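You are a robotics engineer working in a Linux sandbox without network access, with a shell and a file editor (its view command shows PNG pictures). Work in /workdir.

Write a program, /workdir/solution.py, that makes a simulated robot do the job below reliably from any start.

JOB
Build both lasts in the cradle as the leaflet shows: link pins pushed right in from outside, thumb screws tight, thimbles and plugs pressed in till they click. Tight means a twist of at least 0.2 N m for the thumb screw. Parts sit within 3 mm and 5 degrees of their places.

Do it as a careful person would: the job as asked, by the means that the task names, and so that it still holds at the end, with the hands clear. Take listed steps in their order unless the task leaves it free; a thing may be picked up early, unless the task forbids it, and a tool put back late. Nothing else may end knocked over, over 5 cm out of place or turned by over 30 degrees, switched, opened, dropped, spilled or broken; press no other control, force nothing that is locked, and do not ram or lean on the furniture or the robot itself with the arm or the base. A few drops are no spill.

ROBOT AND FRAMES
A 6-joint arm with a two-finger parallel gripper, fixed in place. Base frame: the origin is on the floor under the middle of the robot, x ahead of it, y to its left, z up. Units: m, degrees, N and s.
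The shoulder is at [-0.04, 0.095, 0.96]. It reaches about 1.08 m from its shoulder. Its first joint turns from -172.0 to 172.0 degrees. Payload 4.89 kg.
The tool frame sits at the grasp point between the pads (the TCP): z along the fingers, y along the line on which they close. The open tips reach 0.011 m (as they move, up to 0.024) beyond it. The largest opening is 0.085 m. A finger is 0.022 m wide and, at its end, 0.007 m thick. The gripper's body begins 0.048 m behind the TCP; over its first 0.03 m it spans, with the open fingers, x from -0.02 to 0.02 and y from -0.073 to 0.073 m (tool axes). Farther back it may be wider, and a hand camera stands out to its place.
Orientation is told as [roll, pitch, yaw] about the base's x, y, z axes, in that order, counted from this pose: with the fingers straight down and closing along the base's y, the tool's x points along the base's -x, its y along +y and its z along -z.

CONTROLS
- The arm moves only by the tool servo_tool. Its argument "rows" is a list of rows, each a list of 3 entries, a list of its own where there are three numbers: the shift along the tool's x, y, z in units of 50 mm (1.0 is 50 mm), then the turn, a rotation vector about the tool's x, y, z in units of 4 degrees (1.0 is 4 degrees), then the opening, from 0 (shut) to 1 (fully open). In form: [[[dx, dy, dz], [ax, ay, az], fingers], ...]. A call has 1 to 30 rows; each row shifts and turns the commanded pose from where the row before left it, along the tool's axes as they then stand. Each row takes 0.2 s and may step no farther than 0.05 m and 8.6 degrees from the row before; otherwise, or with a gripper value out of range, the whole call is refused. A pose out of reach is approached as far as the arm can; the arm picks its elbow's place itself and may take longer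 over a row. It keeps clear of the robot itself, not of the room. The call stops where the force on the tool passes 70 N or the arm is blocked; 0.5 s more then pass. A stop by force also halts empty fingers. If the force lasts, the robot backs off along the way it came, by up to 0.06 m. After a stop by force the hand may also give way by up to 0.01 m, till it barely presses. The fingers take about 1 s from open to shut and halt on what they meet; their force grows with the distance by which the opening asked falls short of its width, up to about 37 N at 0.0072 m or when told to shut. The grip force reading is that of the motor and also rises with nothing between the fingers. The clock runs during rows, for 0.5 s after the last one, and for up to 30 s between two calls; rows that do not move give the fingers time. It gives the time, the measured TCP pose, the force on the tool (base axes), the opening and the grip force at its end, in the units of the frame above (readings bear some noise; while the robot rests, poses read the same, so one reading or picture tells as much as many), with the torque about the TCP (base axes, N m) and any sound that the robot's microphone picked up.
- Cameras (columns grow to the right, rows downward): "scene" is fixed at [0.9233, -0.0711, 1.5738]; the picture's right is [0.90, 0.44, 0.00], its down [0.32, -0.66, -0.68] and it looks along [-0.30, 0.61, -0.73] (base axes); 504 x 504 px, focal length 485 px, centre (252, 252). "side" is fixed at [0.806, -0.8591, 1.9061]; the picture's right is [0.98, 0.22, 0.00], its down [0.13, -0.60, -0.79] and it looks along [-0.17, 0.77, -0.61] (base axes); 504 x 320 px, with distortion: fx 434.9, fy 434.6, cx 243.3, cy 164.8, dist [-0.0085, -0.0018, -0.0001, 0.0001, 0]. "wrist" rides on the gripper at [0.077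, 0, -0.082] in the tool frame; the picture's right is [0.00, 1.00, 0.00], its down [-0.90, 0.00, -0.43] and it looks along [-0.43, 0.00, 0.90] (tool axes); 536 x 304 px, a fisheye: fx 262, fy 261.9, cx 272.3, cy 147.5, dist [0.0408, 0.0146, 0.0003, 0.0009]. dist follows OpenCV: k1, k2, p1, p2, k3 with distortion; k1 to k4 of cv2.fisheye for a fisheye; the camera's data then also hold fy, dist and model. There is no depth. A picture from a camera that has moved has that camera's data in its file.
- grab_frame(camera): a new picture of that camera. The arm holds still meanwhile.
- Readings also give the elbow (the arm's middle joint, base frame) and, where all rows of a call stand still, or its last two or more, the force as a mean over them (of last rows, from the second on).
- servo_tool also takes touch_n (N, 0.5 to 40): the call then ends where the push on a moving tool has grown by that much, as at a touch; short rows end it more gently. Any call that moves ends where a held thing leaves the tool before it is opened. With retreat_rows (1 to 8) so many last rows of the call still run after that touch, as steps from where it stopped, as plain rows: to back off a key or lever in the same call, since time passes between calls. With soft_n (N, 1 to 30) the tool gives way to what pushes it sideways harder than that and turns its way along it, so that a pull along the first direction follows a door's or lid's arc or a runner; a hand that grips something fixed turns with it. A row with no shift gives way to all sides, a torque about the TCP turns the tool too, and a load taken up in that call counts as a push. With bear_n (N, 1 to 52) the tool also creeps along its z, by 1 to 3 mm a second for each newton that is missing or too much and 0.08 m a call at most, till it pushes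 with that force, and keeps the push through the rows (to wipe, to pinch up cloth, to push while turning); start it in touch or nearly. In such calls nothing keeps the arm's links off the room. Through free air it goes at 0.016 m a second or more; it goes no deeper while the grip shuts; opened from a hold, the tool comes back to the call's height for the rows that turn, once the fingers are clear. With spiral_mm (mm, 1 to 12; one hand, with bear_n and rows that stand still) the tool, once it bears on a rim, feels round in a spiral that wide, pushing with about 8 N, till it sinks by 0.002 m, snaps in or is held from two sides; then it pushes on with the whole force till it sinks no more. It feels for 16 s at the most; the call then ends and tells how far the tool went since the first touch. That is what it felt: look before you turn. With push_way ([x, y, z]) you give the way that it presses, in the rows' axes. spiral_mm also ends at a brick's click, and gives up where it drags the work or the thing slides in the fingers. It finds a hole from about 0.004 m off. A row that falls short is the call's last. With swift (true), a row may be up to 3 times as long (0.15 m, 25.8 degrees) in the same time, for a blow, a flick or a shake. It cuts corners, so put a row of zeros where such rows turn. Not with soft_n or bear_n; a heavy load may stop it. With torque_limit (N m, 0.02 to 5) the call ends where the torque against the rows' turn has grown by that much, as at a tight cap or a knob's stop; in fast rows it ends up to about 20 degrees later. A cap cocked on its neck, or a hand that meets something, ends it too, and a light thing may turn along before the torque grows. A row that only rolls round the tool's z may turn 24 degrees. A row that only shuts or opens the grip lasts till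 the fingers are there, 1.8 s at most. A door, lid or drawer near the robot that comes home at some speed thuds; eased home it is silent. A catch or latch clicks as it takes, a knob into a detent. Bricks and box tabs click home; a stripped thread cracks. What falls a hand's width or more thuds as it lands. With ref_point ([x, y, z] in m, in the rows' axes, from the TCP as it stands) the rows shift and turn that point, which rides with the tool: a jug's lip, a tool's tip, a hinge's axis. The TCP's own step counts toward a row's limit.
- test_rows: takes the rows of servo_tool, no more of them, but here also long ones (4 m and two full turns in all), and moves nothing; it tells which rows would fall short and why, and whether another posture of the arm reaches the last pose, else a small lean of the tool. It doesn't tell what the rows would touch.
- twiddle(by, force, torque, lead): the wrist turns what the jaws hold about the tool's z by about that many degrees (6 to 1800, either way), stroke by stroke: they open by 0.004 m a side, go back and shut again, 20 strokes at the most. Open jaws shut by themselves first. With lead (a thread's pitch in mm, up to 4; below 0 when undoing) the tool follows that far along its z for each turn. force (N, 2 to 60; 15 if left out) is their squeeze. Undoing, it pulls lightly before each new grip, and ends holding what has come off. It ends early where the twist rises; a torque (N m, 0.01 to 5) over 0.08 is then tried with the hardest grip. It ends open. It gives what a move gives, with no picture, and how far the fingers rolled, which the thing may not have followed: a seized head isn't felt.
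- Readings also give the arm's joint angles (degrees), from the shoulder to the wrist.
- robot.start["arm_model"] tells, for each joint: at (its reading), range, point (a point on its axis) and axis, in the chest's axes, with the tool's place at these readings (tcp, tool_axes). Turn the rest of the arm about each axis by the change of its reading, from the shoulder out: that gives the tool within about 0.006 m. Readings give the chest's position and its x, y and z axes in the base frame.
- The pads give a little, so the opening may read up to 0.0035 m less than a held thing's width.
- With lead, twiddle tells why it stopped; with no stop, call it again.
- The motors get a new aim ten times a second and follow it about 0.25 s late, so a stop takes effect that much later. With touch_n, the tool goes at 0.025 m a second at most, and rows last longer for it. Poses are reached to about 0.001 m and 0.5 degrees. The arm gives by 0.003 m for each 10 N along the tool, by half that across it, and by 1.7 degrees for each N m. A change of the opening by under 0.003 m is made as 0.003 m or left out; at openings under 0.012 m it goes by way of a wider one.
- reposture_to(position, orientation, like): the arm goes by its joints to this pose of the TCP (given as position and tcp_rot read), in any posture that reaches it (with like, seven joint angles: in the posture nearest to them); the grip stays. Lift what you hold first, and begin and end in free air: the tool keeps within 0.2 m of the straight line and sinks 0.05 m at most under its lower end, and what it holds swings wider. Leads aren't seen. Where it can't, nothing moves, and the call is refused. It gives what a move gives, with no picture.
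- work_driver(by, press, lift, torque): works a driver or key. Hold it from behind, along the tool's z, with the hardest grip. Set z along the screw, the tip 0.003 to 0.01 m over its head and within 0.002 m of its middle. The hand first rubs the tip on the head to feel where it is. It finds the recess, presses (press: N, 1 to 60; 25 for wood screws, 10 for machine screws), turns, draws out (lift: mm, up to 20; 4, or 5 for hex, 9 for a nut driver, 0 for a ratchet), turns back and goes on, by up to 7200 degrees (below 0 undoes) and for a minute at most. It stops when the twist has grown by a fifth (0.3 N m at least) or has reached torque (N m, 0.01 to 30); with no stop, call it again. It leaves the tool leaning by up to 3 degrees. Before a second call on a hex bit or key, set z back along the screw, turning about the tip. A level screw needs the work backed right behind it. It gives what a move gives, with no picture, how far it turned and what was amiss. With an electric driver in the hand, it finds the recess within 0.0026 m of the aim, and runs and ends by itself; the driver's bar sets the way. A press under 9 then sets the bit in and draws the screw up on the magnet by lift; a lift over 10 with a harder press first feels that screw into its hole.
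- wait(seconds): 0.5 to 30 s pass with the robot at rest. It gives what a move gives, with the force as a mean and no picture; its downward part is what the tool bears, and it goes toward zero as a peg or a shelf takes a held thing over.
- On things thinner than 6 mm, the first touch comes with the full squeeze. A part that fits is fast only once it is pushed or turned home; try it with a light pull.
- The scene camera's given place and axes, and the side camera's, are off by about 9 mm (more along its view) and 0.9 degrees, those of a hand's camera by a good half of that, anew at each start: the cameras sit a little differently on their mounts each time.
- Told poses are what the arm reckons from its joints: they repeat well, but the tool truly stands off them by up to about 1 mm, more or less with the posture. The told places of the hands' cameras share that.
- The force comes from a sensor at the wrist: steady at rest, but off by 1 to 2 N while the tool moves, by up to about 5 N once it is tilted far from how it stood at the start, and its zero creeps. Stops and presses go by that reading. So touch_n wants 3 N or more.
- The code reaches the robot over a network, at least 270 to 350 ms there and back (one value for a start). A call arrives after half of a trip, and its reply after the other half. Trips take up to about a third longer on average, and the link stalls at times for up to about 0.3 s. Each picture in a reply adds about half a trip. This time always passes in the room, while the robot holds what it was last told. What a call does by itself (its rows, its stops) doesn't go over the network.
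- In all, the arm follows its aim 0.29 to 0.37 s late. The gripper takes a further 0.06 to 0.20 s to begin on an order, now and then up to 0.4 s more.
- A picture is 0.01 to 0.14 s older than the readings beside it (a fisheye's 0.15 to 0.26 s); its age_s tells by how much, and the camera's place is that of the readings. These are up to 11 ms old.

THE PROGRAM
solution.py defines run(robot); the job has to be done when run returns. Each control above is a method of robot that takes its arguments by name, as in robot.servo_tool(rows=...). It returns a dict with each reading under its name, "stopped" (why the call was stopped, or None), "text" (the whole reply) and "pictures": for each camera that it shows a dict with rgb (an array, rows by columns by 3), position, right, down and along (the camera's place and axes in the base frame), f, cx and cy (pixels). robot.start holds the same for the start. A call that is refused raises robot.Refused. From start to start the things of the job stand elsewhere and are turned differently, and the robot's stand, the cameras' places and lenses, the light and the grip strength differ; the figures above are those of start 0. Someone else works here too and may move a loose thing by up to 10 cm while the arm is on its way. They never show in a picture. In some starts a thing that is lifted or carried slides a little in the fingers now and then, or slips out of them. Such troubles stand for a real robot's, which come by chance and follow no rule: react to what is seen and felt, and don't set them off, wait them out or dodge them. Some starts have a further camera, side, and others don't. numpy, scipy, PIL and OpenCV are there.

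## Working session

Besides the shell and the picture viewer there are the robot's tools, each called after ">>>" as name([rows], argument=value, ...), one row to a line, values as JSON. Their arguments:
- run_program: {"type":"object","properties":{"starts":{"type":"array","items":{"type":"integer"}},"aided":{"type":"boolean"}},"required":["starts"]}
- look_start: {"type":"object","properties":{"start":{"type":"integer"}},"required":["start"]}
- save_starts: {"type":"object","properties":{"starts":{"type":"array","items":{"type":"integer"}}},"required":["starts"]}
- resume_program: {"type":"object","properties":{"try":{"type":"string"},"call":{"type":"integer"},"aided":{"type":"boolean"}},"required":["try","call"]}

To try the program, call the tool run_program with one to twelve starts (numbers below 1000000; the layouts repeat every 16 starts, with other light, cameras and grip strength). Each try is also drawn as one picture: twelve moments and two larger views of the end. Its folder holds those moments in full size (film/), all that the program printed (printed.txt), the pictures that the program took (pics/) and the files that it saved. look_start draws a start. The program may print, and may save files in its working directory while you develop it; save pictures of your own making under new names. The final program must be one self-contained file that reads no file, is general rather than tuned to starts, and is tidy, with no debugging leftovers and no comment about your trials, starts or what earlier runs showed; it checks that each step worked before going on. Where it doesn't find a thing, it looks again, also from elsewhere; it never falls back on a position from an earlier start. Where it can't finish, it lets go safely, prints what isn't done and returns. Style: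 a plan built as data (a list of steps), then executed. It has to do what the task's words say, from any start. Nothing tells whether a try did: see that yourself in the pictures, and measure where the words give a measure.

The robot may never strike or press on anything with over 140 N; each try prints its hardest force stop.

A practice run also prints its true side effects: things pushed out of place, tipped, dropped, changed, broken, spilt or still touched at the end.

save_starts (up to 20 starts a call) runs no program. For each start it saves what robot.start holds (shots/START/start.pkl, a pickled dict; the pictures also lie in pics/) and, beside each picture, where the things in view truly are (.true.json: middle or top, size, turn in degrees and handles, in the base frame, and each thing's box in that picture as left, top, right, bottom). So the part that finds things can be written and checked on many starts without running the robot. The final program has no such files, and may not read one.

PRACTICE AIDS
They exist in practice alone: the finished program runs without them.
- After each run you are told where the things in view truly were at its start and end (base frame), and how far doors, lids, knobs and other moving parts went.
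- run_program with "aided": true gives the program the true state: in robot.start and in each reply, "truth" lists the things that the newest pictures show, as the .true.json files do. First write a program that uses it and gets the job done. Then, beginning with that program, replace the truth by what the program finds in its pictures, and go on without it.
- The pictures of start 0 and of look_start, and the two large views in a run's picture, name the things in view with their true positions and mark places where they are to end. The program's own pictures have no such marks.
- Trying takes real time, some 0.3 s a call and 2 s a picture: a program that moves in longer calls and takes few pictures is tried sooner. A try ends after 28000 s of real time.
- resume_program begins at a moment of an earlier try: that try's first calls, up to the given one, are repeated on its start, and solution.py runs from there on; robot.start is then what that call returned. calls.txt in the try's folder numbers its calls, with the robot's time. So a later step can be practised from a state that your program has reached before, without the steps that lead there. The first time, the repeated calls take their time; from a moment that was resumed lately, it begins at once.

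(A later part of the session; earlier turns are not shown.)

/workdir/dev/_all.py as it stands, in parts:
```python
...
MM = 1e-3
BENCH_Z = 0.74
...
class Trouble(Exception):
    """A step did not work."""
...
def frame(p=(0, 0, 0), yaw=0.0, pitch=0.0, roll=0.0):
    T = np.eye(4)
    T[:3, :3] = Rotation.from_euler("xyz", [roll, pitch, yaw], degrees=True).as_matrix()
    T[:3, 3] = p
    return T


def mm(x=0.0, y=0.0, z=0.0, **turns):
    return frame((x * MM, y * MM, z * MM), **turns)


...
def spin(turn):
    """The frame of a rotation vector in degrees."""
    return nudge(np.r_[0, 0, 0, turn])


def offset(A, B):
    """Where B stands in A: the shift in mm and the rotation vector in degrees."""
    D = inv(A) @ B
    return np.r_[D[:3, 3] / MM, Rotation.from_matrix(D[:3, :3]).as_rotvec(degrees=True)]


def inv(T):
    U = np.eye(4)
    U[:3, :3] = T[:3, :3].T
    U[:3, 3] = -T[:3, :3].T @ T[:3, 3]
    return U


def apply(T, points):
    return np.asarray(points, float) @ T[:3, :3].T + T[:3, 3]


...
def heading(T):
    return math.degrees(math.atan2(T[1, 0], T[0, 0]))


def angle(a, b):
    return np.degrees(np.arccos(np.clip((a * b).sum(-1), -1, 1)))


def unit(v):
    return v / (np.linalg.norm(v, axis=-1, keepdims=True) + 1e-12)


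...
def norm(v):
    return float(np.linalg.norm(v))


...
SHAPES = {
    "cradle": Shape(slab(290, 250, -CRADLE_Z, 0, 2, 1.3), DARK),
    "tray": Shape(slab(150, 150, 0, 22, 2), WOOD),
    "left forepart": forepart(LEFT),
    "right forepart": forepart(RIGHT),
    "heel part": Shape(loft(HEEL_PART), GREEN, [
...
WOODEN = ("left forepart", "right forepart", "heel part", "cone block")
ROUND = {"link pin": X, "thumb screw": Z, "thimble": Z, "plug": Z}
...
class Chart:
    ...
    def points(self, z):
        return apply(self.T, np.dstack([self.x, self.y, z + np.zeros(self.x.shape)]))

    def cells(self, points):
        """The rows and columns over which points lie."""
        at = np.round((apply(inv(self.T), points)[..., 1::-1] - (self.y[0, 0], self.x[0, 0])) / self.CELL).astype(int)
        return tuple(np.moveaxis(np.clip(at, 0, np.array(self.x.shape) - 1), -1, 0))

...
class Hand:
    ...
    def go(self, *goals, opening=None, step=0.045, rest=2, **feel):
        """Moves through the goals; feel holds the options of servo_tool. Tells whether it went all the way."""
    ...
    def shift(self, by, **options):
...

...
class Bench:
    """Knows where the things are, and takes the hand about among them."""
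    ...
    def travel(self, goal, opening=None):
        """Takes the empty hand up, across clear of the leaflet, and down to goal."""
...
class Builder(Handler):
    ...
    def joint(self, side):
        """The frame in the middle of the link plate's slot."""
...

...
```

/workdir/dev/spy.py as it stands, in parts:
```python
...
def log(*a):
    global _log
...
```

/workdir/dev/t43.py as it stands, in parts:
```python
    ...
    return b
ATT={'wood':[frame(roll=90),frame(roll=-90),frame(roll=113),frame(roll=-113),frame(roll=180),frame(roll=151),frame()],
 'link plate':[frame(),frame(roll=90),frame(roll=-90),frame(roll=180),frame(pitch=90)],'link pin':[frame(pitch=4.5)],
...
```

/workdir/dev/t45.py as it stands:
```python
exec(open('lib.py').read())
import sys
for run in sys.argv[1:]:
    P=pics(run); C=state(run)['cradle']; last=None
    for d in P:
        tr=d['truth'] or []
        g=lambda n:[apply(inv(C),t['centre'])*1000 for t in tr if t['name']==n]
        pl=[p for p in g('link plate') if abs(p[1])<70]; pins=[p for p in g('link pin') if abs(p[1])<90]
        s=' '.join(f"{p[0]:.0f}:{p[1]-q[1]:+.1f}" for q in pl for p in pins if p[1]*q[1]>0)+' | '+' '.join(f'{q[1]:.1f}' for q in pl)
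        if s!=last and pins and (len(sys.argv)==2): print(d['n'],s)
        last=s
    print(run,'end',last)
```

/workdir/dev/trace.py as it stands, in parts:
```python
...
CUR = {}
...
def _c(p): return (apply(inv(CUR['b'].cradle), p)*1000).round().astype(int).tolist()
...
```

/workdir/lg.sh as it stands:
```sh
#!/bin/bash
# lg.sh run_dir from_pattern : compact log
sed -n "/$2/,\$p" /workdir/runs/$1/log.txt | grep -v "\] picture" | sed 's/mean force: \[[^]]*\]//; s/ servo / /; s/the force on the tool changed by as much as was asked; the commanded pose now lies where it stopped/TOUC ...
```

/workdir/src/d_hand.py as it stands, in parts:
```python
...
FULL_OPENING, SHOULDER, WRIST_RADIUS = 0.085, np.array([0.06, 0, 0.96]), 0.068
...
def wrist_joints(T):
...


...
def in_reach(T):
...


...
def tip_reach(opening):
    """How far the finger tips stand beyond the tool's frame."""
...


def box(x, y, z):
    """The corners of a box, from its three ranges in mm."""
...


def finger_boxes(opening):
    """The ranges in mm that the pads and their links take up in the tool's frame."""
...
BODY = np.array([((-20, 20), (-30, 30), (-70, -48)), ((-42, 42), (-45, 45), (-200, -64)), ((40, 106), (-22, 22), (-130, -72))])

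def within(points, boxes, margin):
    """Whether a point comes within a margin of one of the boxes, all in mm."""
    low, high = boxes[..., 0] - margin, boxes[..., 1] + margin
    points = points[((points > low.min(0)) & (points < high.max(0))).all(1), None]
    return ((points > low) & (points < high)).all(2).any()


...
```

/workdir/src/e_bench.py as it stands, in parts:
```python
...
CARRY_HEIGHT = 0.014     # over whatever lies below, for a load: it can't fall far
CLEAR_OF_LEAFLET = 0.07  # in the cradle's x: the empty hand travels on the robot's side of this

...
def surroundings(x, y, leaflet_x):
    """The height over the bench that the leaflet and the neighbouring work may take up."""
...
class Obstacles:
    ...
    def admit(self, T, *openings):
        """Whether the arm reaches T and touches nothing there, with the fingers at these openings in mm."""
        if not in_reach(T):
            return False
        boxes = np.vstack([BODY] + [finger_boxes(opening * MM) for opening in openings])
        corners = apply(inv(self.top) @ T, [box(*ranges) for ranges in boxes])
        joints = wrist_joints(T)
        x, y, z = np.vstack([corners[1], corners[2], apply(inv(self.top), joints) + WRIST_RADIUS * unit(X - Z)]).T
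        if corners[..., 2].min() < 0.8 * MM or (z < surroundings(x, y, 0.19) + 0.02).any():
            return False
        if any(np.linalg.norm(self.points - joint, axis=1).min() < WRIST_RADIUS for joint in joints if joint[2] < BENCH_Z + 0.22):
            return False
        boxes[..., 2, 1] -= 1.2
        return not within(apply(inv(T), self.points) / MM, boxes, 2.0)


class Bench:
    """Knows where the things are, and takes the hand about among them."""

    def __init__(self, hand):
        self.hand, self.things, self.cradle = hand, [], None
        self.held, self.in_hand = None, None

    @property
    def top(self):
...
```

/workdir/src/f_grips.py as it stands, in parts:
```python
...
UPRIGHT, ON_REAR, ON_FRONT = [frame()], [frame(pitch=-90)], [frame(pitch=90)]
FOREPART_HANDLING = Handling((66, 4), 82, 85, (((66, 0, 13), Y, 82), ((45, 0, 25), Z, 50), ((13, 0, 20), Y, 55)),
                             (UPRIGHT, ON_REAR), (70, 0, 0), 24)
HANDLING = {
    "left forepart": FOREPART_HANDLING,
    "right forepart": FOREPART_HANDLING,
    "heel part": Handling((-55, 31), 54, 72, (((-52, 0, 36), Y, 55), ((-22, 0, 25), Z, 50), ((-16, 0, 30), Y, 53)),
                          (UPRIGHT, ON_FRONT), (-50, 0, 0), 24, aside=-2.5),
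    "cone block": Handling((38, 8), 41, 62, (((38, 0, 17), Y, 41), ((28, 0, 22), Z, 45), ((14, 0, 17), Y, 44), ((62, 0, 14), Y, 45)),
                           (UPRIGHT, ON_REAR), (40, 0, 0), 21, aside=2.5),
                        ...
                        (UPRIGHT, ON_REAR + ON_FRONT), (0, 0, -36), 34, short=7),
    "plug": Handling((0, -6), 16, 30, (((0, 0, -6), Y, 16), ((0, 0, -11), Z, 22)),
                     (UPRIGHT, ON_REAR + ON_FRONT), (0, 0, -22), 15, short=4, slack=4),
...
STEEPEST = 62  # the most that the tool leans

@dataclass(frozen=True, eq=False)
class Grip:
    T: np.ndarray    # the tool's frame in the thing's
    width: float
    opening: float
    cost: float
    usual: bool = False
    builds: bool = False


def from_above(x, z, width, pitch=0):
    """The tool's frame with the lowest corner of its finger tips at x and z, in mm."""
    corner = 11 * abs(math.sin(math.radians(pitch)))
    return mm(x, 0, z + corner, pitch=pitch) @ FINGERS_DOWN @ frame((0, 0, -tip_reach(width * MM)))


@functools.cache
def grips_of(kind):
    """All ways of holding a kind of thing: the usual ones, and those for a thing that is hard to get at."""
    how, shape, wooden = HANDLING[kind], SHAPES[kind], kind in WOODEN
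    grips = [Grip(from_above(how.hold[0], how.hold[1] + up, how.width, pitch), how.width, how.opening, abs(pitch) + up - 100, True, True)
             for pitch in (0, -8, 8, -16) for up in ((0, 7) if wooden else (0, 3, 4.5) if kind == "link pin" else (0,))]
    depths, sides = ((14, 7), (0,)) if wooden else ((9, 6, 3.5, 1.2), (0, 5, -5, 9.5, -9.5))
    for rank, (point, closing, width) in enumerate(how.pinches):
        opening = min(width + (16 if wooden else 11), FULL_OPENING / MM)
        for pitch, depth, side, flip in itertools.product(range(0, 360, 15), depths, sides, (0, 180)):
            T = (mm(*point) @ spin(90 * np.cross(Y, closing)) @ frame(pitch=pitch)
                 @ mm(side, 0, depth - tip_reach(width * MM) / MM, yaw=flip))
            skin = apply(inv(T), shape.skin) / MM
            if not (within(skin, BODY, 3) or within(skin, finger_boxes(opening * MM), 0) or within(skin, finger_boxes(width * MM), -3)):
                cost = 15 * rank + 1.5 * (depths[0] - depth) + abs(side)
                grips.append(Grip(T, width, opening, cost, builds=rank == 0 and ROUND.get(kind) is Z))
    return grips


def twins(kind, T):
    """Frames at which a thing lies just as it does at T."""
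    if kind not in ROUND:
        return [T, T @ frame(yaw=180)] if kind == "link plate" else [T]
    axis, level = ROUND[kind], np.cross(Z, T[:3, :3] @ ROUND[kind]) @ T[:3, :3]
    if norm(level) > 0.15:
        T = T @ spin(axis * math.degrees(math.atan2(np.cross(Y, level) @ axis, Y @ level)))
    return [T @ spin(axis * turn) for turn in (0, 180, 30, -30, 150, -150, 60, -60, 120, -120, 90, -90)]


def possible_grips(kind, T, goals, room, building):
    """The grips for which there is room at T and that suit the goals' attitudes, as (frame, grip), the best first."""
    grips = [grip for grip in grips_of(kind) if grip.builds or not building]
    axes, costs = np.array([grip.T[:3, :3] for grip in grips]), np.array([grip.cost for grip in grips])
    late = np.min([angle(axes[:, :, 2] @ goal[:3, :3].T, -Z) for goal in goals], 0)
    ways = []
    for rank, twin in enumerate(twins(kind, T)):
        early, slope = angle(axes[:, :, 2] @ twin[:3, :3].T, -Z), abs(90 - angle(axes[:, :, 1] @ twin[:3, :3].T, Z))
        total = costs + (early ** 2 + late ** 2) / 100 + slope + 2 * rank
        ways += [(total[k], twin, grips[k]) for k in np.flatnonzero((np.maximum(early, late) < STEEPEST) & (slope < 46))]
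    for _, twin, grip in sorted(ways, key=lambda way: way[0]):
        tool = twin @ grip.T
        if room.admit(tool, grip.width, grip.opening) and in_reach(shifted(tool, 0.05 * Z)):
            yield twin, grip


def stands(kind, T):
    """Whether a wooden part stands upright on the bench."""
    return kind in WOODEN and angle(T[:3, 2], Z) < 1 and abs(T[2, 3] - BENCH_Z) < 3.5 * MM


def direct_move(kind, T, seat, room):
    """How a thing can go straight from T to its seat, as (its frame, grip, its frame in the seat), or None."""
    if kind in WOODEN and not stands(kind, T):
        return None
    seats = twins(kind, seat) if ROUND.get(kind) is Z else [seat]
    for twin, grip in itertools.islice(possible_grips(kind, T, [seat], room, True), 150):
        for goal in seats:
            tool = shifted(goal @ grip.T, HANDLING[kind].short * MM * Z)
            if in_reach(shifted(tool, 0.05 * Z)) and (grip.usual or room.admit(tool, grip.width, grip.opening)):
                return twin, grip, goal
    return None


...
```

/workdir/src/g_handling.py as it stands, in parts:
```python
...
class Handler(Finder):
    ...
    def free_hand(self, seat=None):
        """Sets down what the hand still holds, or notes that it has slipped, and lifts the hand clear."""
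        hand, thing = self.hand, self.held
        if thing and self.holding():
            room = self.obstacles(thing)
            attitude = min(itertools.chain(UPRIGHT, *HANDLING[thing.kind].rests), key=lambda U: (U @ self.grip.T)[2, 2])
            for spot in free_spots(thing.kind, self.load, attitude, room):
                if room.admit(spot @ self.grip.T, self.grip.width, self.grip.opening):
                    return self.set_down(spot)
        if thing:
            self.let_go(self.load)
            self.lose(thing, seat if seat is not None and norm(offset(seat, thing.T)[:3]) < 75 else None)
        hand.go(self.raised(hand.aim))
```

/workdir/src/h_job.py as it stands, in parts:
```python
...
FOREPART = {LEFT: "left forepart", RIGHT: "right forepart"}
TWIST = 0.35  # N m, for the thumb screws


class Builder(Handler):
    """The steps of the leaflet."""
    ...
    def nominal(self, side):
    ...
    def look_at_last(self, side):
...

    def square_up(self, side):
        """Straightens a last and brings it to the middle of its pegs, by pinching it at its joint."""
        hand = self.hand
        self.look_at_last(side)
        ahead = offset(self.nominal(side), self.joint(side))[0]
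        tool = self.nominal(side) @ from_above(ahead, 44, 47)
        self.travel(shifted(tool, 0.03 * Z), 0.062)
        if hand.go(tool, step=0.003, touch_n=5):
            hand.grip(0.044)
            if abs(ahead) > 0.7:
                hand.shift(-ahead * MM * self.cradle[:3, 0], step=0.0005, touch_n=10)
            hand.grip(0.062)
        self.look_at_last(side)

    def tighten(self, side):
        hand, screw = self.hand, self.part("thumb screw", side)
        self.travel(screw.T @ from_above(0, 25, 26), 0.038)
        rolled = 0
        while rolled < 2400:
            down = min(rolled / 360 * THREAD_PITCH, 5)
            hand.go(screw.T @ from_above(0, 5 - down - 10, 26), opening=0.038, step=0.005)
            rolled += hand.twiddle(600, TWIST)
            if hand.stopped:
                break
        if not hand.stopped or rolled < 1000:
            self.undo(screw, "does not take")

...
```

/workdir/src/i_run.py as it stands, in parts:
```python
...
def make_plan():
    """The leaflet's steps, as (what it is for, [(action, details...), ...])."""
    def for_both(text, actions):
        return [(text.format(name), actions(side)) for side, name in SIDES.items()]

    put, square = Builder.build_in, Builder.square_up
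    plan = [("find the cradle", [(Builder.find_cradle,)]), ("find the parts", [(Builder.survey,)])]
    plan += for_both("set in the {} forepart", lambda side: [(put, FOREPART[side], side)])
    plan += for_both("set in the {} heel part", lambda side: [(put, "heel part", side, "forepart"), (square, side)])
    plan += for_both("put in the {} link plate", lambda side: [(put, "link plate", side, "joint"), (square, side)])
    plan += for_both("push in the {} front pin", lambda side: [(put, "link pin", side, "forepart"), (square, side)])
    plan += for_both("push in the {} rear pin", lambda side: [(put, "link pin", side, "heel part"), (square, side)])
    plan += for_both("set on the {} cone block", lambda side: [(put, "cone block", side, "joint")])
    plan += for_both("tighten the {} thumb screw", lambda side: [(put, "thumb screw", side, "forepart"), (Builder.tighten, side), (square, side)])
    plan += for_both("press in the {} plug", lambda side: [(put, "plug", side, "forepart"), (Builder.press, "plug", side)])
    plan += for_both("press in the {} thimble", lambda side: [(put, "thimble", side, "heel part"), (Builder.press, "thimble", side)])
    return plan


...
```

```bash
cd /workdir; python - <<'EOF'
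import re
p='src/d_hand.py'; s=open(p).read()
s=s.replace('''def within(points, boxes, margin):''','''@functools.cache
def hand_boxes(*openings):
    """The ranges in mm that the hand takes up with its fingers at some openings in mm, and their corners."""
    boxes = np.vstack([BODY] + [finger_boxes(opening * MM) for opening in openings])
    return boxes, np.array([box(*ranges) for ranges in boxes])


def within(points, boxes, margin):''')
open(p,'w').write(s)
p='src/e_bench.py'; s=open(p).read()
old=s[s.index('        boxes = np.vstack([BODY] + [finger_boxes(opening * MM) for opening in openings])'):s.index('class Bench:')]
new='''        boxes, corners = hand_boxes(*openings)
        corners, joints = apply(inv(self.top) @ T, corners), wrist_joints(T)
        x, y, z = np.vstack([corners[1], corners[2], apply(inv(self.top), joints) + WRIST_RADIUS * unit(X - Z)]).T
        if corners[..., 2].min() < GROUND_GAP or (z < surroundings(x, y, 0.18) + 0.006).any():
            return False
        if any(np.linalg.norm(self.points - joint, axis=1).min() < WRIST_RADIUS for joint in joints if joint[2] < BENCH_Z + 0.22):
            return False
        return not within(apply(inv(T), self.points) / MM + 1.2 * Z * -1, boxes, 2.0)


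'''
new=new.replace("apply(inv(T), self.points) / MM + 1.2 * Z * -1","apply(inv(T), self.points) / MM + 1.2 * Z")
s=s.replace(old,new)
s=s.replace('''CLEAR_OF_LEAFLET = 0.07''','''GROUND_GAP = 0.0008      # the least between the hand and the bench
CLEAR_OF_LEAFLET = 0.07''')
open(p,'w').write(s)

p='src/f_grips.py'; s=open(p).read()
old=s[s.index('@dataclass(frozen=True, eq=False)\nclass Grip:'):s.index('def from_above')]
new='''@dataclass(frozen=True, eq=False)
class Grip:
    T: np.ndarray    # the tool's frame in the thing's
    width: float
    opening: float
    cost: float
    usual: bool = False
    builds: bool = False

    def lowest(self, T):
        """The height of the hand's lowest corner with the thing at T."""
        return apply(T @ self.T, hand_boxes(self.width, self.opening)[1])[..., 2].min()

    def fouls(self, shape):
        """Whether the thing is in the way of the hand that is to hold it."""
        skin = apply(inv(self.T), shape.skin) / MM
        return not self.usual and (within(skin, hand_boxes(self.opening)[0], 1) or within(skin, finger_boxes(self.width * MM), -3))

    def has_room(self, T, room):
        tool = T @ self.T
        return in_reach(shifted(tool, 0.05 * Z)) and room.admit(tool, self.width, self.opening)


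'''
s=s.replace(old,new)
old=s[s.index('    how, shape, wooden = HANDLING[kind], SHAPES[kind], kind in WOODEN\n    grips = [Grip('):s.index('def twins')]
new='''    how, wooden = HANDLING[kind], kind in WOODEN
    grips = [Grip(from_above(how.hold[0], how.hold[1] + up, how.width, pitch), how.width, how.opening, abs(pitch) + up - 100, True, True)
             for pitch in (0, -8, 8, -16) for up in ((0, 7) if wooden else (0, 3, 4.5) if kind == "link pin" else (0,))]
    depths, sides = ((14, 7), (0, 6, -6)) if wooden else ((9, 6, 3.5, 1.2), (0, 5, -5, 9.5, -9.5))
    for rank, (point, closing, width) in enumerate(how.pinches):
        opening, tip = min(width + (16 if wooden else 11), FULL_OPENING / MM), tip_reach(width * MM) / MM
        shifts = [(mm(side, 0, depth - tip, yaw=flip), 1.5 * (depths[0] - depth) + abs(side))
                  for depth, side, flip in itertools.product(depths, sides, (0, 180))]
        for pitch in np.arange(0, 360, 7.5):
            T = mm(*point) @ spin(90 * np.cross(Y, closing)) @ frame(pitch=pitch)
            grips += [Grip(T @ U, width, opening, cost + 15 * min(rank, 2), builds=rank == 0 and ROUND.get(kind) is Z) for U, cost in shifts]
    return grips


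'''
s=s.replace(old,new)
old=s[s.index('def possible_grips'):s.index('def stands')]
new='''def possible_grips(kind, T, goals, room, building):
    """The grips for which there is room at T and that suit a goal's attitude, as (frame, grip, goal), the best first."""
    grips = [grip for grip in grips_of(kind) if grip.builds or not building]
    axes, costs = np.array([grip.T[:3, :3] for grip in grips]), np.array([grip.cost for grip in grips])
    ways = []
    for (rank, twin), goal in itertools.product(enumerate(twins(kind, T)), goals):
        early, late = (angle(axes[:, :, 2] @ U[:3, :3].T, -Z) for U in (twin, goal))
        slope = abs(90 - angle(axes[:, :, 1] @ twin[:3, :3].T, Z))
        total = costs + (early ** 2 + late ** 2) / 100 + slope + 2 * rank
        ways += [(total[k], twin, grips[k], goal) for k in np.flatnonzero((np.maximum(early, late) < STEEPEST) & (slope < 46))]
    for _, twin, grip, goal in sorted(ways, key=lambda way: way[0]):
        if (min(grip.lowest(twin), grip.lowest(goal)) > room.top[2, 3] + GROUND_GAP
                and grip.has_room(twin, room) and not grip.fouls(SHAPES[kind])):
            yield twin, grip, goal


'''
s=s.replace(old,new)
old=s[s.index('    seats = twins(kind, seat) if ROUND'):]
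new='''    short = HANDLING[kind].short * MM * Z
    for twin, grip, _ in itertools.islice(possible_grips(kind, T, [seat], room, True), 150):
        for goal in twins(kind, seat) if ROUND.get(kind) is Z else [seat]:
            if in_reach(shifted(goal @ grip.T, 0.05 * Z)) if grip.usual else grip.has_room(shifted(goal, short), room):
                return twin, grip, goal
    return None


def resting(kind, attitude, room):
    """The frame of a thing that rests in some attitude at the height of the bench, with its middle over the origin."""
    T = attitude @ frame(-SHAPES[kind].middle)
    return shifted(T, Z * (room.top[2, 3] - apply(T, SHAPES[kind].corners)[:, 2].min()))


def free_spots(kind, T, rest, room):
    """Frames at which a thing that rests so would be clear of all else, the handiest first."""
    shape, chart = SHAPES[kind], room.chart
    taken = (room.relief > 0) | (chart.x < -0.21) | (abs(chart.y) > 0.47)
    space = cv2.distanceTransform(np.uint8(~taken), cv2.DIST_L2, 5) * chart.CELL
    chosen = (space > 0.02) & (chart.x < 0.11) & (np.indices(space.shape) % 4 == 0).all(0)
    places = chart.points(0)[chosen] * (1, 1, 0)
    costs = np.linalg.norm(places - apply(T, shape.middle) * (1, 1, 0), axis=1) - 2.5 * np.minimum(space[chosen], shape.radius + 0.05)
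    turned = sorted((frame(yaw=heading(chart.T) + yaw) @ rest for yaw in range(0, 360, 30)), key=lambda U: norm(offset(T, U)[3:]))
    for place in places[costs.argsort()]:
        for spot in (shifted(U, place) for U in turned):
            if space[chart.cells(apply(spot, shape.skin))].min() > 0.008:
                yield spot


def detour(kind, T, seat, room, rests):
    """A move to the bench from where a thing can go on to its seat, by way of handier rests if need be, or None."""
    for level, attitudes in enumerate(rests):
        goals = [resting(kind, attitude, room) for attitude in attitudes]
        for twin, grip, rest in itertools.islice(possible_grips(kind, T, goals, room, False), 0, 25, 4):
            spots = (spot for spot in itertools.islice(free_spots(kind, twin, rest, room), 600) if grip.has_room(spot, room))
            for spot in itertools.islice(spots, 0, 40, 3):
                if seat is None or direct_move(kind, spot, seat, room) or detour(kind, spot, seat, room, rests[:level]):
                    return twin, grip, spot
    return None


'''
s=s.replace(old,new)
s=s.replace("(((66, 0, 13), Y, 82), ((45, 0, 25), Z, 50), ((13, 0, 20), Y, 55))","(((66, 0, 13), Y, 82), ((13, 0, 20), Y, 55), ((38, 16, 25), Z, 50), ((38, -16, 25), Z, 50))")
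s=s.replace("(((-52, 0, 36), Y, 55), ((-22, 0, 25), Z, 50), ((-16, 0, 30), Y, 53))","(((-52, 0, 36), Y, 55), ((-16, 0, 30), Y, 53), ((-19, 14, 25), Z, 50), ((-19, -14, 25), Z, 50))")
s=s.replace("(((38, 0, 17), Y, 41), ((28, 0, 22), Z, 45), ((14, 0, 17), Y, 44), ((62, 0, 14), Y, 45))","(((38, 0, 17), Y, 41), ((14, 0, 17), Y, 44), ((62, 0, 14), Y, 45), ((30, 5, 22), Z, 45), ((30, -5, 22), Z, 45))")
open(p,'w').write(s)

p='src/g_handling.py'; s=open(p).read()
s=s.replace('''            for spot in free_spots(thing.kind, self.load, attitude, room):
                if room.admit(spot @ self.grip.T, self.grip.width, self.grip.opening):''','''            for spot in free_spots(thing.kind, self.load, resting(thing.kind, attitude, room), room):
                if self.grip.has_room(spot, room):''')
open(p,'w').write(s)
EOF
cd dev; sed -i 's/frame(roll=113),frame(roll=-113),frame(roll=180),frame(roll=151),frame()\]/frame(roll=105),frame(roll=-113),frame(roll=180),frame(roll=151),frame()]/' t43.py
(timeout 560 python t43.py 0 "link plate,link pin,thumb screw,plug,thimble" > /tmp/m1.txt &  timeout 560 python t43.py 0 "left forepart,heel part,cone block" > /tmp/m2.txt; wait); cat /tmp/m1.txt /tmp/m2.txt
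```

```text
left forepart 2312; right forepart 2312; heel part 2312; cone block 2888; link plate 11524; link pin 5772; thumb screw 5764; thimble 5764; plug 3844; 0.4
link plate 0:D0/0w6 0s | 1:d30/60w58 D0/0w6 0s | 2:d0/0w58 d37/52w58 D0/0w6 1s | 3:d52/38w58 d30/60w58 D0/0w6 1s | 4:d45/45w6 D0/0w6 0s | 0:D0/0w6 0s | 1:d0/0w58 d52/38w58 D0/0w6 1s | 2:d60/30w58 D0/0w6 0s | 3:d53/38w58 d37/52w58 D0/0w6 1s | 4:d45/45w6 D0/0w6 0s | 0:D0/0w6 0s | 1:d0/0w58 d38/52w58 D0/0w6 0s | 2:d0/0w58 d37/52w58 D0/0w6 1s | 3:d30/60w58 d30/60w58 D0/0w6 0s
link pin 0:D5/0w14 0s | 0:D5/0w14 0s | 0:D5/0w14 0s | 0:D5/0w14 0s | 0:d5/0w6 D0/0w14 0s | 0:D5/0w14 0s | 0:D5/0w14 0s | 0:D5/0w14 0s | 0:D5/0w14 0s | 0:D5/0w14 0s | 0:D5/0w14 0s | 0:D5/0w14 0s | 0:D5/0w14 0s | 0:D5/0w14 0s
thumb screw 0:D26/52w26 0s | 1:D0/0w26 0s | 2:d38/53w14 D30/60w26 1s | 0:D18/60w26 0s | 1:D0/0w26 0s | 2:d53/38w26 D45/45w26 1s | 0:D26/52w26 0s | 1:D0/0w26 0s | 2:d38/53w14 D45/45w26 1s | 0:d5/8w26 D45/45w26 0s | 1:D0/0w26 0s | 2:d45/45w14 D37/52w26 0s | 0:d5/8w26 D45/45w26 0s | 1:D0/0w26 0s
plug 0:d38/52w16 D0/0w16 2s | 1:D0/0w16 0s | 2:X(27,251)0s | 0:d38/52w16 D0/0w16 2s | 1:D0/0w16 0s | 2:X(55,295)0s | 0:d30/60w16 D0/0w16 2s | 1:D0/0w16 0s | 2:X(25,137)0s | 0:d52/38w16 D0/0w16 2s | 1:D0/0w16 0s | 2:X(-7,259)0s | 0:d0/0w16 d30/60w16 D0/0w16 6s | 1:D0/0w16 0s
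thimble 0:D39/45w21 1s | 1:D0/0w21 0s | 2:d38/53w14 D30/60w21 5s | 0:d31/52w21 D0/0w21 1s | 1:D0/0w21 0s | 2:d53/38w14 D45/45w21 1s | 0:D39/45w21 1s | 1:D0/0w21 0s | 2:d30/60w14 D45/45w21 1s | 0:D39/45w21 0s | 1:D0/0w21 0s | 2:d53/38w14 D30/60w21 3s | 0:D39/45w21 1s | 1:D0/0w21 0s
left forepart 2312; right forepart 2312; heel part 2312; cone block 2888; link plate 11524; link pin 5772; thumb screw 5764; thimble 5764; plug 3844; 0.4
left forepart 0:X(78,209)6s | 1:X(11,211)2s | 2:X(95,227)5s | 3:X(22,159)5s | 4:X(58,251)0s | 5:X(33,233)0s | 6:D16/16w82 0s | 0:X(-9,203)5s | 1:X(-103,224)0s | 2:X(58,157)2s | 3:X(-40,205)5s | 4:X(65,199)0s | 5:X(70,251)0s | 6:D0/0w82 0s
heel part 0:d30/60w50 d30/60w55 D0/0w54 0s | 1:d30/60w50 d30/60w55 D0/0w54 0s | 2:d33/60w50 d30/60w55 D0/0w54 0s | 3:d37/60w50 d30/60w55 D0/0w54 1s | 4:X(89,234)0s | 5:X(44,274)0s | 6:D0/0w54 0s | 0:d30/60w50 d30/60w55 D0/0w54 0s | 1:d30/60w50 d30/60w55 D0/0w54 0s | 2:X(-3,238)0s | 3:d37/60w50 d30/60w55 D0/0w54 0s | 4:X(47,209)0s | 5:d41/60w55 d30/60w55 D0/0w54 0s | 6:D0/0w54 0s
cone block 0:d45/45w45 d30/60w41 D0/0w41 1s | 1:d45/45w45 d30/60w41 D0/0w41 1s | 2:d47/45w45 d45/45w41 D0/0w41 1s | 3:d56/38w45 d30/60w41 D0/0w41 1s | 4:d38/53w41 d45/45w41 D0/0w41 0s | 5:X(68,286)0s | 6:D0/0w41 0s | 0:d45/45w45 d45/45w41 D0/0w41 0s | 1:d45/45w45 d30/60w41 D0/0w41 1s | 2:d33/60w45 d30/60w41 D0/0w41 1s | 3:X(-79,238)0s | 4:d38/52w41 d30/60w41 D0/0w41 0s | 5:d41/60w41 d38/52w41 D0/0w41 0s | 6:d0/0w41 D0/0w41 0s
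```

```bash
cd /workdir; python - <<'EOF'
p='src/f_grips.py'; s=open(p).read()
s=s.replace("(((66, 0, 13), Y, 82), ((13, 0, 20), Y, 55),","(((66, 0, 13), Y, 82), ((104, 0, 18), Y, 77), ((13, 0, 20), Y, 55),\n                                               ")
s=s.replace("(((0, 0, -6), Y, 16), ((0, 0, -11), Z, 22))","(((0, 0, -6), Y, 16), ((0, 0, -9.5), Y, 16), ((0, 0, -11), Z, 22))")
open(p,'w').write(s)

p='src/h_job.py'; s=open(p).read()
s=s.replace('''TWIST = 0.35  # N m, for the thumb screws
''','''TWIST = 0.35  # N m, for the thumb screws
# Where a last is pinched: x, y (outwards) and z of the middle between the finger tips, and the width there, in mm.
PINCHES = {"joint": (0, 0, 44, 48), "front pin": (10, 6.7, 32, 67.5), "rear pin": (-10, 6.8, 32, 65.4), "toe": (100, -2.2, 23, 75.5)}
''')
old=s[s.index('    def square_up'):s.index('    def tighten')]
new='''    def square_up(self, side, *places):
        """Pinches a last at some places. That brings it to the middle of its pegs and drives a pin right in."""
        hand = self.hand
        self.look_at_last(side)
        ahead = offset(self.nominal(side), self.joint(side))[0]
        for place in places:
            x, y, z, width = PINCHES[place]
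            tool, wide = self.nominal(side) @ mm(ahead, side * y) @ from_above(x, z, width), min((width + 15) * MM, FULL_OPENING)
            self.travel(shifted(tool, 0.035 * Z), wide)
            if not hand.go(tool, step=0.003, touch_n=5):
                raise Trouble(f"the fingers met something at the {place}")
            hand.grip((width - 5) * MM)
            self.pinched = hand.opening / MM - width
            if abs(ahead) > 0.7:
                hand.shift(-ahead * MM * self.cradle[:3, 0], step=0.0005, touch_n=10)
            hand.grip(wide)
            ahead = 0
        self.look_at_last(side)

'''
s=s.replace(old,new)
open(p,'w').write(s)

p='src/i_run.py'; s=open(p).read()
s=s.replace('"heel part", side, "forepart"), (square, side)]','"heel part", side, "forepart"), (square, side, "joint")]')
s=s.replace('"joint"), (square, side)]','"joint"), (square, side, "joint")]')
s=s.replace('"link pin", side, "forepart"), (square, side)]','"link pin", side, "forepart"), (square, side, "front pin")]')
s=s.replace('"link pin", side, "heel part"), (square, side)]','"link pin", side, "heel part"), (square, side, "rear pin")]')
s=s.replace('(Builder.tighten, side), (square, side)]','(Builder.tighten, side),\n                                                                 (square, side, "toe", "rear pin", "front pin")]')
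open(p,'w').write(s)
EOF
cat > dev/drop.py <<'EOF'
# ---- lab: let go of the load on purpose part of the way, to practise the recovery
DROP = dict(p=0.0, steps=(), kinds=None, seed=0)
_move = Bench.move
_done = set()
def move(self, *goals, **options):
    if sys._getframe(1).f_code.co_name == 'carry' and CUR['step'] not in _done:
        _done.add(CUR['step'])
        rng = np.random.default_rng([int(abs(self.cradle[0, 3])*1e5), CUR['step'], DROP['seed']])
        if CUR['step'] in DROP['steps'] or (rng.random() < DROP['p'] and (DROP['kinds'] is None or self.held.kind in DROP['kinds'])):
            k = int(np.clip(rng.uniform(0.1, 1.1)*len(goals), 2, len(goals)-1)); h = self.hand
            _move(self, *goals[:k], **options, rest=0)
            m = apply(self.load, self.held.shape.middle); log('DROP', self.held.kind, f'[{CUR["spy"].n}]', k, len(goals), 'at', _c(m))
            h.go(goals[k], opening=min(0.085, self.width+0.012), rest=3); h.grip(0); h.slipped = True
            raise Trouble('dropped for practice')
    _move(self, *goals, **options)
Bench.move = move
EOF
./build.sh spy.py trace.py; cd dev;  (timeout 560 python t43.py 0 "plug" > /tmp/m1.txt &  timeout 560 python t43.py 0 "left forepart" > /tmp/m2.txt; wait); tail -qn1 /tmp/m1.txt /tmp/m2.txt
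```

```text
1876 solution.py
plug 0:d0/0w16 d30/60w16 D0/0w16 6s | 1:D0/0w16 0s | 2:X(-118,224)0s | 0:d37/52w16 D0/0w16 1s | 1:D0/0w16 0s | 2:X(-18,141)0s | 0:d30/60w16 D0/0w16 1s | 1:D0/0w16 0s | 2:X(-90,271)0s | 0:d0/0w22 d37/52w16 D0/0w16 4s | 1:D0/0w16 0s | 2:X(7,283)0s | 0:d0/0w16 d52/38w16 D0/0w16 5s | 1:D8/8w16 0s
left forepart 0:d45/45w50 d52/38w77 D0/0w82 1s | 1:d38/52w50 d30/60w77 D0/0w82 0s | 2:d47/45w50 d38/52w77 D0/0w82 1s | 3:d43/53w50 d38/52w77 D0/0w82 1s | 4:X(58,251)0s | 5:d52/45w77 d30/60w77 D0/0w82 0s | 6:D16/16w82 0s | 0:d45/45w50 d30/60w77 D0/0w82 0s | 1:X(-103,224)0s | 2:d33/60w50 d60/30w77 D0/0w82 4s | 3:d43/53w50 d38/52w77 D0/0w82 1s | 4:X(65,199)0s | 5:X(70,251)0s | 6:D0/0w82 0s
```

>>> run_program(starts=[3,4], aided=true)

```text
start 3: the program ran to its end; ended at 1307 s after 389 calls; force stops 0; side effects: none; picture: runs/022_start3/film.png
truly, at the start (base frame, m): left forepart middle [0.444, 0.772, 0.768], turned 51.0 degrees; heel part middle [0.368, 0.636, 0.787], turned 33.0 degrees; cone block middle [0.371, 0.842, 0.763], turned 52.0 degrees; link plate middle [0.216, 0.718, 0.772], turned 41.0 degrees; link pin middle [0.147, 0.786, 0.774], turned -49.0 degrees; link pin middle [0.177, 0.751, 0.774], turned -49.0 degrees; right forepart middle [0.719, 0.439, 0.768], turned 46.0 degrees; heel part middle [0.591, 0.336, 0.787], turned 154.0 degrees; cone block middle [0.891, 0.496, 0.763], turned 32.0 degrees; link plate middle [0.759, 0.174, 0.772], turned 65.0 degrees; link pin middle [0.668, 0.208, 0.774], turned -25.0 degrees; link pin middle [0.71, 0.189, 0.774], turned -25.0 degrees; thumb screw middle [0.21, 0.838, 0.774], turned -49.0 degrees; steel thimble middle [0.241, 0.803, 0.764], turned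 -49.0 degrees; size plug middle [0.271, 0.769, 0.763], turned -49.0 degrees; thumb screw middle [0.705, 0.282, 0.774], turned -25.0 degrees
truly, at the end (base frame, m): left forepart middle [0.527, 0.647, 0.776], turned 45.0 degrees; heel part middle [0.439, 0.56, 0.795], turned 45.0 degrees; cone block middle [0.484, 0.604, 0.82], turned 45.0 degrees; link plate middle [0.474, 0.595, 0.792], turned 45.0 degrees; link pin middle [0.477, 0.615, 0.783], turned -134.0 degrees; link pin middle [0.454, 0.589, 0.783], turned -136.0 degrees; right forepart middle [0.61, 0.564, 0.776], turned 45.0 degrees; heel part middle [0.524, 0.474, 0.795], turned 46.0 degrees; cone block middle [0.568, 0.518, 0.82], turned 46.0 degrees; link plate middle [0.558, 0.509, 0.792], turned 46.0 degrees; link pin middle [0.552, 0.489, 0.783], turned 46.0 degrees; link pin middle [0.579, 0.514, 0.783], turned 44.0 degrees; thumb screw middle [0.506, 0.627, 0.82], turned -79.0 degrees; steel thimble middle [0.43, 0.551, 0.831], turned -46.0 degrees; size plug middle [0.55, 0.667, 0.788], turned -45.0 degrees; thumb screw middle [0.591, 0.542, 0.82], turned -75.0 degrees

start 4: the program ran to its end; ended at 1236 s after 385 calls; force stops 0; side effects: none; picture: runs/022_start4/film.png
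truly, at the start (base frame, m): left forepart middle [0.399, 0.784, 0.768], turned 43.0 degrees; heel part middle [0.293, 0.684, 0.787], turned 54.0 degrees; cone block middle [0.3, 0.888, 0.763], turned 49.0 degrees; link plate middle [0.189, 0.723, 0.772], turned 40.0 degrees; link pin middle [0.122, 0.792, 0.774], turned -50.0 degrees; link pin middle [0.152, 0.757, 0.774], turned -50.0 degrees; right forepart middle [0.677, 0.496, 0.768], turned 36.0 degrees; heel part middle [0.387, 0.435, 0.787], turned -52.0 degrees; cone block middle [0.822, 0.443, 0.763], turned 72.0 degrees; link plate middle [0.675, 0.203, 0.772], turned 25.0 degrees; link pin middle [0.628, 0.288, 0.774], turned -65.0 degrees; link pin middle [0.647, 0.247, 0.774], turned -65.0 degrees; thumb screw middle [0.187, 0.843, 0.774], turned -50.0 degrees; steel thimble middle [0.217, 0.807, 0.764], turned -50.0 degrees; size plug middle [0.246, 0.772, 0.763], turned -50.0 degrees; thumb screw middle [0.704, 0.32, 0.774], turned -65.0 degrees
truly, at the end (base frame, m): left forepart middle [0.491, 0.681, 0.776], turned 46.0 degrees; heel part middle [0.404, 0.594, 0.795], turned 45.0 degrees; cone block middle [0.448, 0.637, 0.82], turned 45.0 degrees; link plate middle [0.438, 0.628, 0.792], turned 45.0 degrees; link pin middle [0.442, 0.649, 0.783], turned -133.0 degrees; link pin middle [0.418, 0.622, 0.783], turned -136.0 degrees; right forepart middle [0.575, 0.599, 0.776], turned 45.0 degrees; heel part middle [0.488, 0.51, 0.795], turned 45.0 degrees; cone block middle [0.532, 0.554, 0.82], turned 46.0 degrees; link plate middle [0.522, 0.544, 0.792], turned 45.0 degrees; link pin middle [0.517, 0.524, 0.783], turned 45.0 degrees; link pin middle [0.543, 0.549, 0.783], turned 44.0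 degrees; thumb screw middle [0.47, 0.661, 0.82], turned -65.0 degrees; steel thimble middle [0.395, 0.585, 0.831], turned -45.0 degrees; size plug middle [0.514, 0.701, 0.788], turned -44.0 degrees; thumb screw middle [0.555, 0.577, 0.82], turned -67.0 degrees
```

```bash
cd /workdir/dev; cat ../runs/022_*/printed.txt; python t45.py 022_start3; python t45.py 022_start4; cd ..; ./lg.sh 022_start3 "STEP 8 " 200 | sed -n 14,30p;  ./lg.sh 022_start3 "STEP 14 " 260 | sed -n 12,48p; grep TRUTH runs/022_start3/log.txt
```

```text
152 -10:+11.3 | 58.8 -60.7
173 -10:+11.3 -9:-11.3 | 58.8 -59.2
179 -10:+11.3 -10:-12.0 | 58.8 -59.2
192 -10:+11.3 -45:+9.9 -10:-12.0 | 58.8 -59.2
211 -10:+11.3 -45:+9.9 -47:-10.6 -9:-12.0 | 58.8 -58.5
217 -10:+11.3 -45:+9.9 -47:-11.3 -10:-11.3 | 58.8 -59.2
268 -10:+12.0 -46:+11.3 -47:-11.3 -10:-11.3 | 58.1 -59.2
282 -10:+12.0 -46:+9.2 -47:-11.3 -10:-11.3 | 60.3 -59.2
302 -10:+12.0 -46:+9.2 -47:-11.3 -10:-12.0 | 60.3 -60.7
316 -10:+12.0 -46:+9.2 -47:-11.3 -10:-12.0 | 60.3 -59.2
334 -10:+11.3 -46:+9.2 -47:-11.3 -10:-12.0 | 60.3 -59.2
353 -10:+11.3 -46:+9.2 -46:-9.9 -10:-11.3 | 60.3 -60.0
372 -10:+12.0 -45:+9.9 -46:-9.9 -10:-11.3 | 60.3 -60.0
022_start3 end -10:+12.0 -45:+9.9 -46:-9.9 -10:-11.3 | 60.3 -60.0
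148 -11:+11.3 | 59.1 -58.9
154 -10:+12.0 | 59.1 -58.9
169 -10:+12.0 -10:-11.3 | 59.1 -58.9
188 -10:+12.0 -45:+10.6 -10:-11.3 | 59.1 -58.9
194 -10:+11.3 -47:+9.9 -10:-11.3 | 59.9 -58.9
207 -10:+11.3 -47:+9.9 -46:-9.9 -10:-11.3 | 59.9 -58.9
213 -10:+11.3 -47:+9.9 -47:-9.9 -10:-11.3 | 59.9 -58.9
264 -11:+11.3 -47:+10.6 -47:-9.9 -10:-11.3 | 60.6 -58.9
278 -11:+12.0 -47:+9.9 -47:-9.9 -10:-11.3 | 59.9 -58.9
298 -11:+12.0 -47:+9.9 -47:-11.3 -10:-11.3 | 59.9 -60.4
313 -11:+12.0 -47:+9.9 -47:-9.9 -10:-11.3 | 59.9 -58.9
351 -11:+12.0 -47:+9.9 -47:-9.2 -10:-11.3 | 59.9 -59.6
385 -11:+12.0 -47:+9.9 -46:-10.6 -10:-11.3 | 59.9 -58.9
022_start4 end -11:+12.0 -47:+9.9 -46:-10.6 -10:-11.3 | 59.9 -58.9
 [147] 383s 30 {'touch_n': 5} p=[451.2,642.9,800.3] r=[-0.1,0.1,-44.9] F=[-1.4,-0.1,2.5] o=13.3 g=38.8 
 [148] 386s 9 {'touch_n': 5} p=[455.6,637.8,800.8] r=[-0.2,0.3,-44.9] F=[-1.7,0.5,0.7] o=13.3 g=38.6 row 8: TOUCH2
 letgo link pin [-0.2 -0.2 0.7 -0.2 -0. 0.3] at [-9,70,35]
 [149] 387s 1 p=[455.6,637.8,800.8] r=[-0.2,0.2,-44.9] F=[-0.1,-0.4,0.1] o=23.9 g=0.1 
 [150] 390s 6 p=[456.2,637.5,894.3] r=[-0.2,0.2,-44.9] F=[-0.5,-0.2,0.0] o=23.9 g=0.0 
 [151] 395s 20 p=[496.7,616.9,867.0] r=[-0.1,14.8,44.9] F=[0.3,-1.1,0.1] o=60.0 g=0.2 
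 fit measure left forepart v=[ 0.5 -0.4 0. 0. 0. 0.9] s=0.84 n=187 e=0.43 at [-26.3 58.2 0.7] err [0.5 0. 0.9] -0.2 tilt 0
 fit measure heel part v=[ 0.1 -0.1 0. 0. 0. -0.5] s=0.85 n=160 e=0.52 at [-27.2 59.2 -0.4] err [ 1.4 -0. 1. ] -0.4 tilt 0
 [153] 399s 9 p=[476.8,607.0,832.1] r=[0.2,0.2,44.9] F=[-0.8,-0.9,0.2] o=82.8 g=0.1 
 [154] 403s 14 {'touch_n': 5} p=[476.8,607.2,797.5] r=[0.2,0.2,44.9] F=[0.0,-0.6,0.1] o=82.8 g=0.1 
 [155] 409s 1 p=[476.7,606.6,798.5] r=[0.2,-0.1,45.1] F=[-2.0,-1.3,0.9] o=68.4 g=17.7 
 [156] 410s 4 {'touch_n': 10} p=[476.7,606.6,798.5] r=[0.2,-0.1,45.1] F=[-0.7,-1.0,2.6] o=68.4 g=18.6 
 [157] 412s 1 p=[476.3,606.2,797.8] r=[0.2,-0.1,45.1] F=[-0.8,-0.5,-0.2] o=82.8 g=0.0 
 [158] 415s 10 p=[496.2,617.0,867.0] r=[0.1,14.9,45.1] F=[0.1,-1.3,1.2] o=60.8 g=0.1 
 fit measure left forepart v=[-0.2 0.4 0. 0. 0. -0.5] s=0.84 n=186 e=0.47 at [-26.5 59.2 0.3] err [0.3 0.4 0.9] 0.3 tilt 0
 fit measure heel part v=[-0. 0.3 0. 0. 0. 0.1] s=0.87 n=165 e=0.48 at [-27.2 59.5 -0.3] err [1.4 0.2 1. ] -0.3 tilt 0
== STEP 9 [159] push in the right front pin
 [255] 709s 3 p=[506.8,628.1,887.3] r=[0.2,0.0,43.9] F=[0.5,-1.0,-1.5] o=25.5 g=38.9 
 [256] 711s 3 p=[507.5,626.8,887.6] r=[0.2,0.0,43.9] F=[0.4,-1.3,-1.4] o=25.5 g=38.7 
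 lined [-0.1 -0.5 -0.4 0.2 -0. -0.2]
 [257] 715s 17 {'touch_n': 5} p=[507.3,626.9,867.6] r=[0.0,0.0,43.9] F=[-0.6,0.0,-0.9] o=25.5 g=38.7 
 letgo thumb screw [-0.2 -0.5 4.6 0. 0. -0.2] at [19,60,73]
 [258] 717s 1 p=[507.4,627.1,866.4] r=[0.0,0.0,43.9] F=[0.3,-1.1,-0.7] o=40.3 g=0.1 
 [259] 719s 5 p=[507.2,626.9,911.9] r=[0.0,0.1,43.9] F=[-0.8,-0.6,-0.8] o=40.3 g=0.1 
 [260] 721s 7 p=[506.5,627.1,898.3] r=[0.0,0.0,43.9] F=[0.0,-0.9,-0.2] o=37.2 g=0.1 
 [261] 724s 9 p=[506.4,627.4,867.8] r=[0.0,0.1,43.9] F=[-0.6,-0.8,-0.7] o=37.2 g=0.1 
 [262] 768s twidd 0 {'by': 600,'force': 15,'torque': 0.35,'lead': 1.25} p=[505.8,626.7,867.1] r=[0.6,-0.2,-15.7] F=[-0.2,-0.7,-0.8] o=38.4 g=0.0 / fingers rolled: 600.0 / strokes: 5
 [263] 771s 10 p=[506.7,626.4,866.1] r=[-0.2,0.1,43.9] F=[0.6,-0.6,-1.2] o=38.4 g=0.2 
 [264] 814s twidd 0 {'by': 600,'force': 15,'torque': 0.35,'lead': 1.25} p=[506.7,626.4,864.3] r=[-0.1,0.7,-15.8] F=[-0.2,-1.2,-0.7] o=38.4 g=0.0 / fingers rolled: 600.0 / strokes: 5
 [265] 817s 10 p=[506.7,626.9,864.3] r=[-0.3,0.0,44.3] F=[-0.2,-1.2,-1.1] o=38.4 g=0.1 
 [266] 845s twidd 0 {'by': 600,'force': 15,'torque': 0.35,'lead': 1.25} p=[507.1,627.1,864.2] r=[-0.8,-0.3,10.2] F=[-0.2,-0.2,-0.6] o=38.4 g=0.2 / fingers rolled: 247.0 / strokes: 4 / stopped: the twist at the wrist rose to the torque asked for
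 [267] 849s 11 p=[496.0,617.0,866.7] r=[0.2,15.1,45.1] F=[0.9,-1.1,-0.8] o=60.4 g=0.3 
 fit measure left forepart v=[0.2 1. 0. 0. 0. 2.1] s=0.96 n=132 e=0.40 at [-26.7 58.8 1.2] err [ 0.1 -0.3 0.9] -0.8 tilt 0
 fit measure heel part v=[-0.5 -0.2 0. 0. 0. -0.1] s=0.96 n=96 e=0.41 at [-27.9 58.5 -0.7] err [ 0.8 -0.5 1. ] -0.7 tilt 0
 [269] 852s 11 p=[545.6,664.2,821.8] r=[0.2,0.0,45.1] F=[-0.4,-0.3,-0.3] o=85.1 g=0.1 
 [270] 856s 14 {'touch_n': 5} p=[545.8,664.2,786.7] r=[0.2,0.0,45.1] F=[0.0,-0.8,-0.5] o=85.1 g=0.0 
 [271] 858s 1 p=[546.0,664.1,786.9] r=[0.1,0.0,45.1] F=[0.9,-1.6,-0.2] o=71.4 g=4.4 
 [272] 860s 1 p=[545.9,664.2,786.5] r=[0.1,0.0,45.1] F=[0.5,-0.3,-0.9] o=85.1 g=0.1 
 [273] 863s 14 p=[461.6,592.4,833.3] r=[0.1,0.0,45.1] F=[-0.4,-1.1,-0.6] o=80.6 g=0.1 
 [274] 867s 14 {'touch_n': 5} p=[461.9,592.6,798.6] r=[0.1,0.0,45.1] F=[0.2,-1.0,-0.5] o=80.6 g=0.1 
 [275] 873s 1 p=[461.9,592.5,799.0] r=[0.2,-0.1,45.0] F=[2.8,-1.6,-0.9] o=65.7 g=15.3 
 [276] 875s 1 p=[461.6,592.6,798.0] r=[0.2,-0.1,45.0] F=[-0.7,-1.5,-0.6] o=81.3 g=0.1 
 [277] 878s 10 p=[475.7,606.1,833.1] r=[0.2,-0.1,45.1] F=[-0.2,-0.8,-0.4] o=81.3 g=0.0 
 [278] 882s 14 {'touch_n': 5} p=[475.9,606.4,798.4] r=[0.2,-0.1,45.1] F=[-0.7,-1.0,0.2] o=81.3 g=0.0 
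 [279] 888s 1 p=[476.1,606.4,799.1] r=[0.6,-0.1,45.1] F=[-0.3,-1.5,1.0] o=68.4 g=18.3 
 [280] 890s 1 p=[475.9,606.4,798.0] r=[-0.1,0.1,45.1] F=[0.0,-1.1,0.0] o=82.5 g=0.0 
 [281] 892s 10 p=[495.9,617.2,866.7] r=[-0.2,15.0,45.1] F=[0.0,-1.2,0.2] o=60.4 g=0.1 
 fit measure left forepart v=[-0.3 0.2 0. 0. 0. -1. ] s=0.96 n=130 e=0.34 at [-27. 60.3 0.1] err [0.5 0.6 0.9] 0.1 tilt 0
 fit measure heel part v=[0. 0.6 0. 0. 0. 0.2] s=0.94 n=93 e=0.42 at [-27.8 59.3 -0.5] err [0.8 0.1 1. ] -0.5 tilt 0
== STEP 15 [282] tighten the right thumb screw
 [283] 898s 17 p=[704.6,283.0,917.7] r=[0.0,0.0,65.7] F=[-0.3,-0.5,-0.9] o=40.3 g=0.0 
 fit inspect tray v=[-0.5 -0.2 0. 0. 0. -0.1] s=1.00 n=110 e=0.21 at [-111.1 -382.5 20.5] 
 TAKE thumb screw at [-85,-325,26] w=26 cost=-100 lean=0 err [-0. -0.2 0.3] 90.5 tilt 0
 [285] 904s 23 {'touch_n': 6} p=[704.5,282.5,817.5] r=[0.0,0.0,65.7] F=[-0.6,-0.6,-0.2] o=40.3 g=0.0 
  TRUTH left forepart [47.6 59.5 27.5] yaw 0 tilt 0
  TRUTH heel part [-76.1  60.3  46.5] yaw 0 tilt 0
  TRUTH cone block [-13.2  59.5  71.5] yaw 0 tilt 0
  TRUTH link plate [-26.6  60.3  43.5] yaw 0 tilt 0
  TRUTH link pin [-10.4  72.3  34.5] yaw -179 tilt 90
  TRUTH link pin [-45.   70.2  34.5] yaw 179 tilt 90
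  TRUTH right forepart [ 47.6 -57.9  27.5] yaw 0 tilt 0
  TRUTH heel part [-76.9 -60.6  46.5] yaw 1 tilt 0
  TRUTH cone block [-14.6 -60.7  71.5] yaw 1 tilt 0
  TRUTH link plate [-28.1 -60.   43.5] yaw 1 tilt 0
  TRUTH link pin [-46.5 -69.8  34.5] yaw 1 tilt 90
  TRUTH link pin [ -9.7 -71.3  34.5] yaw -1 tilt 90
  TRUTH thumb screw [18.6 60.2 71.5] yaw -124 tilt 0
  TRUTH steel thimble [-88.8  60.3  82.5] yaw -91 tilt 0
  TRUTH size plug [78.  57.4 39.5] yaw -90 tilt 0
  TRUTH thumb screw [ 18.6 -60.   71.5] yaw -120 tilt 0
```

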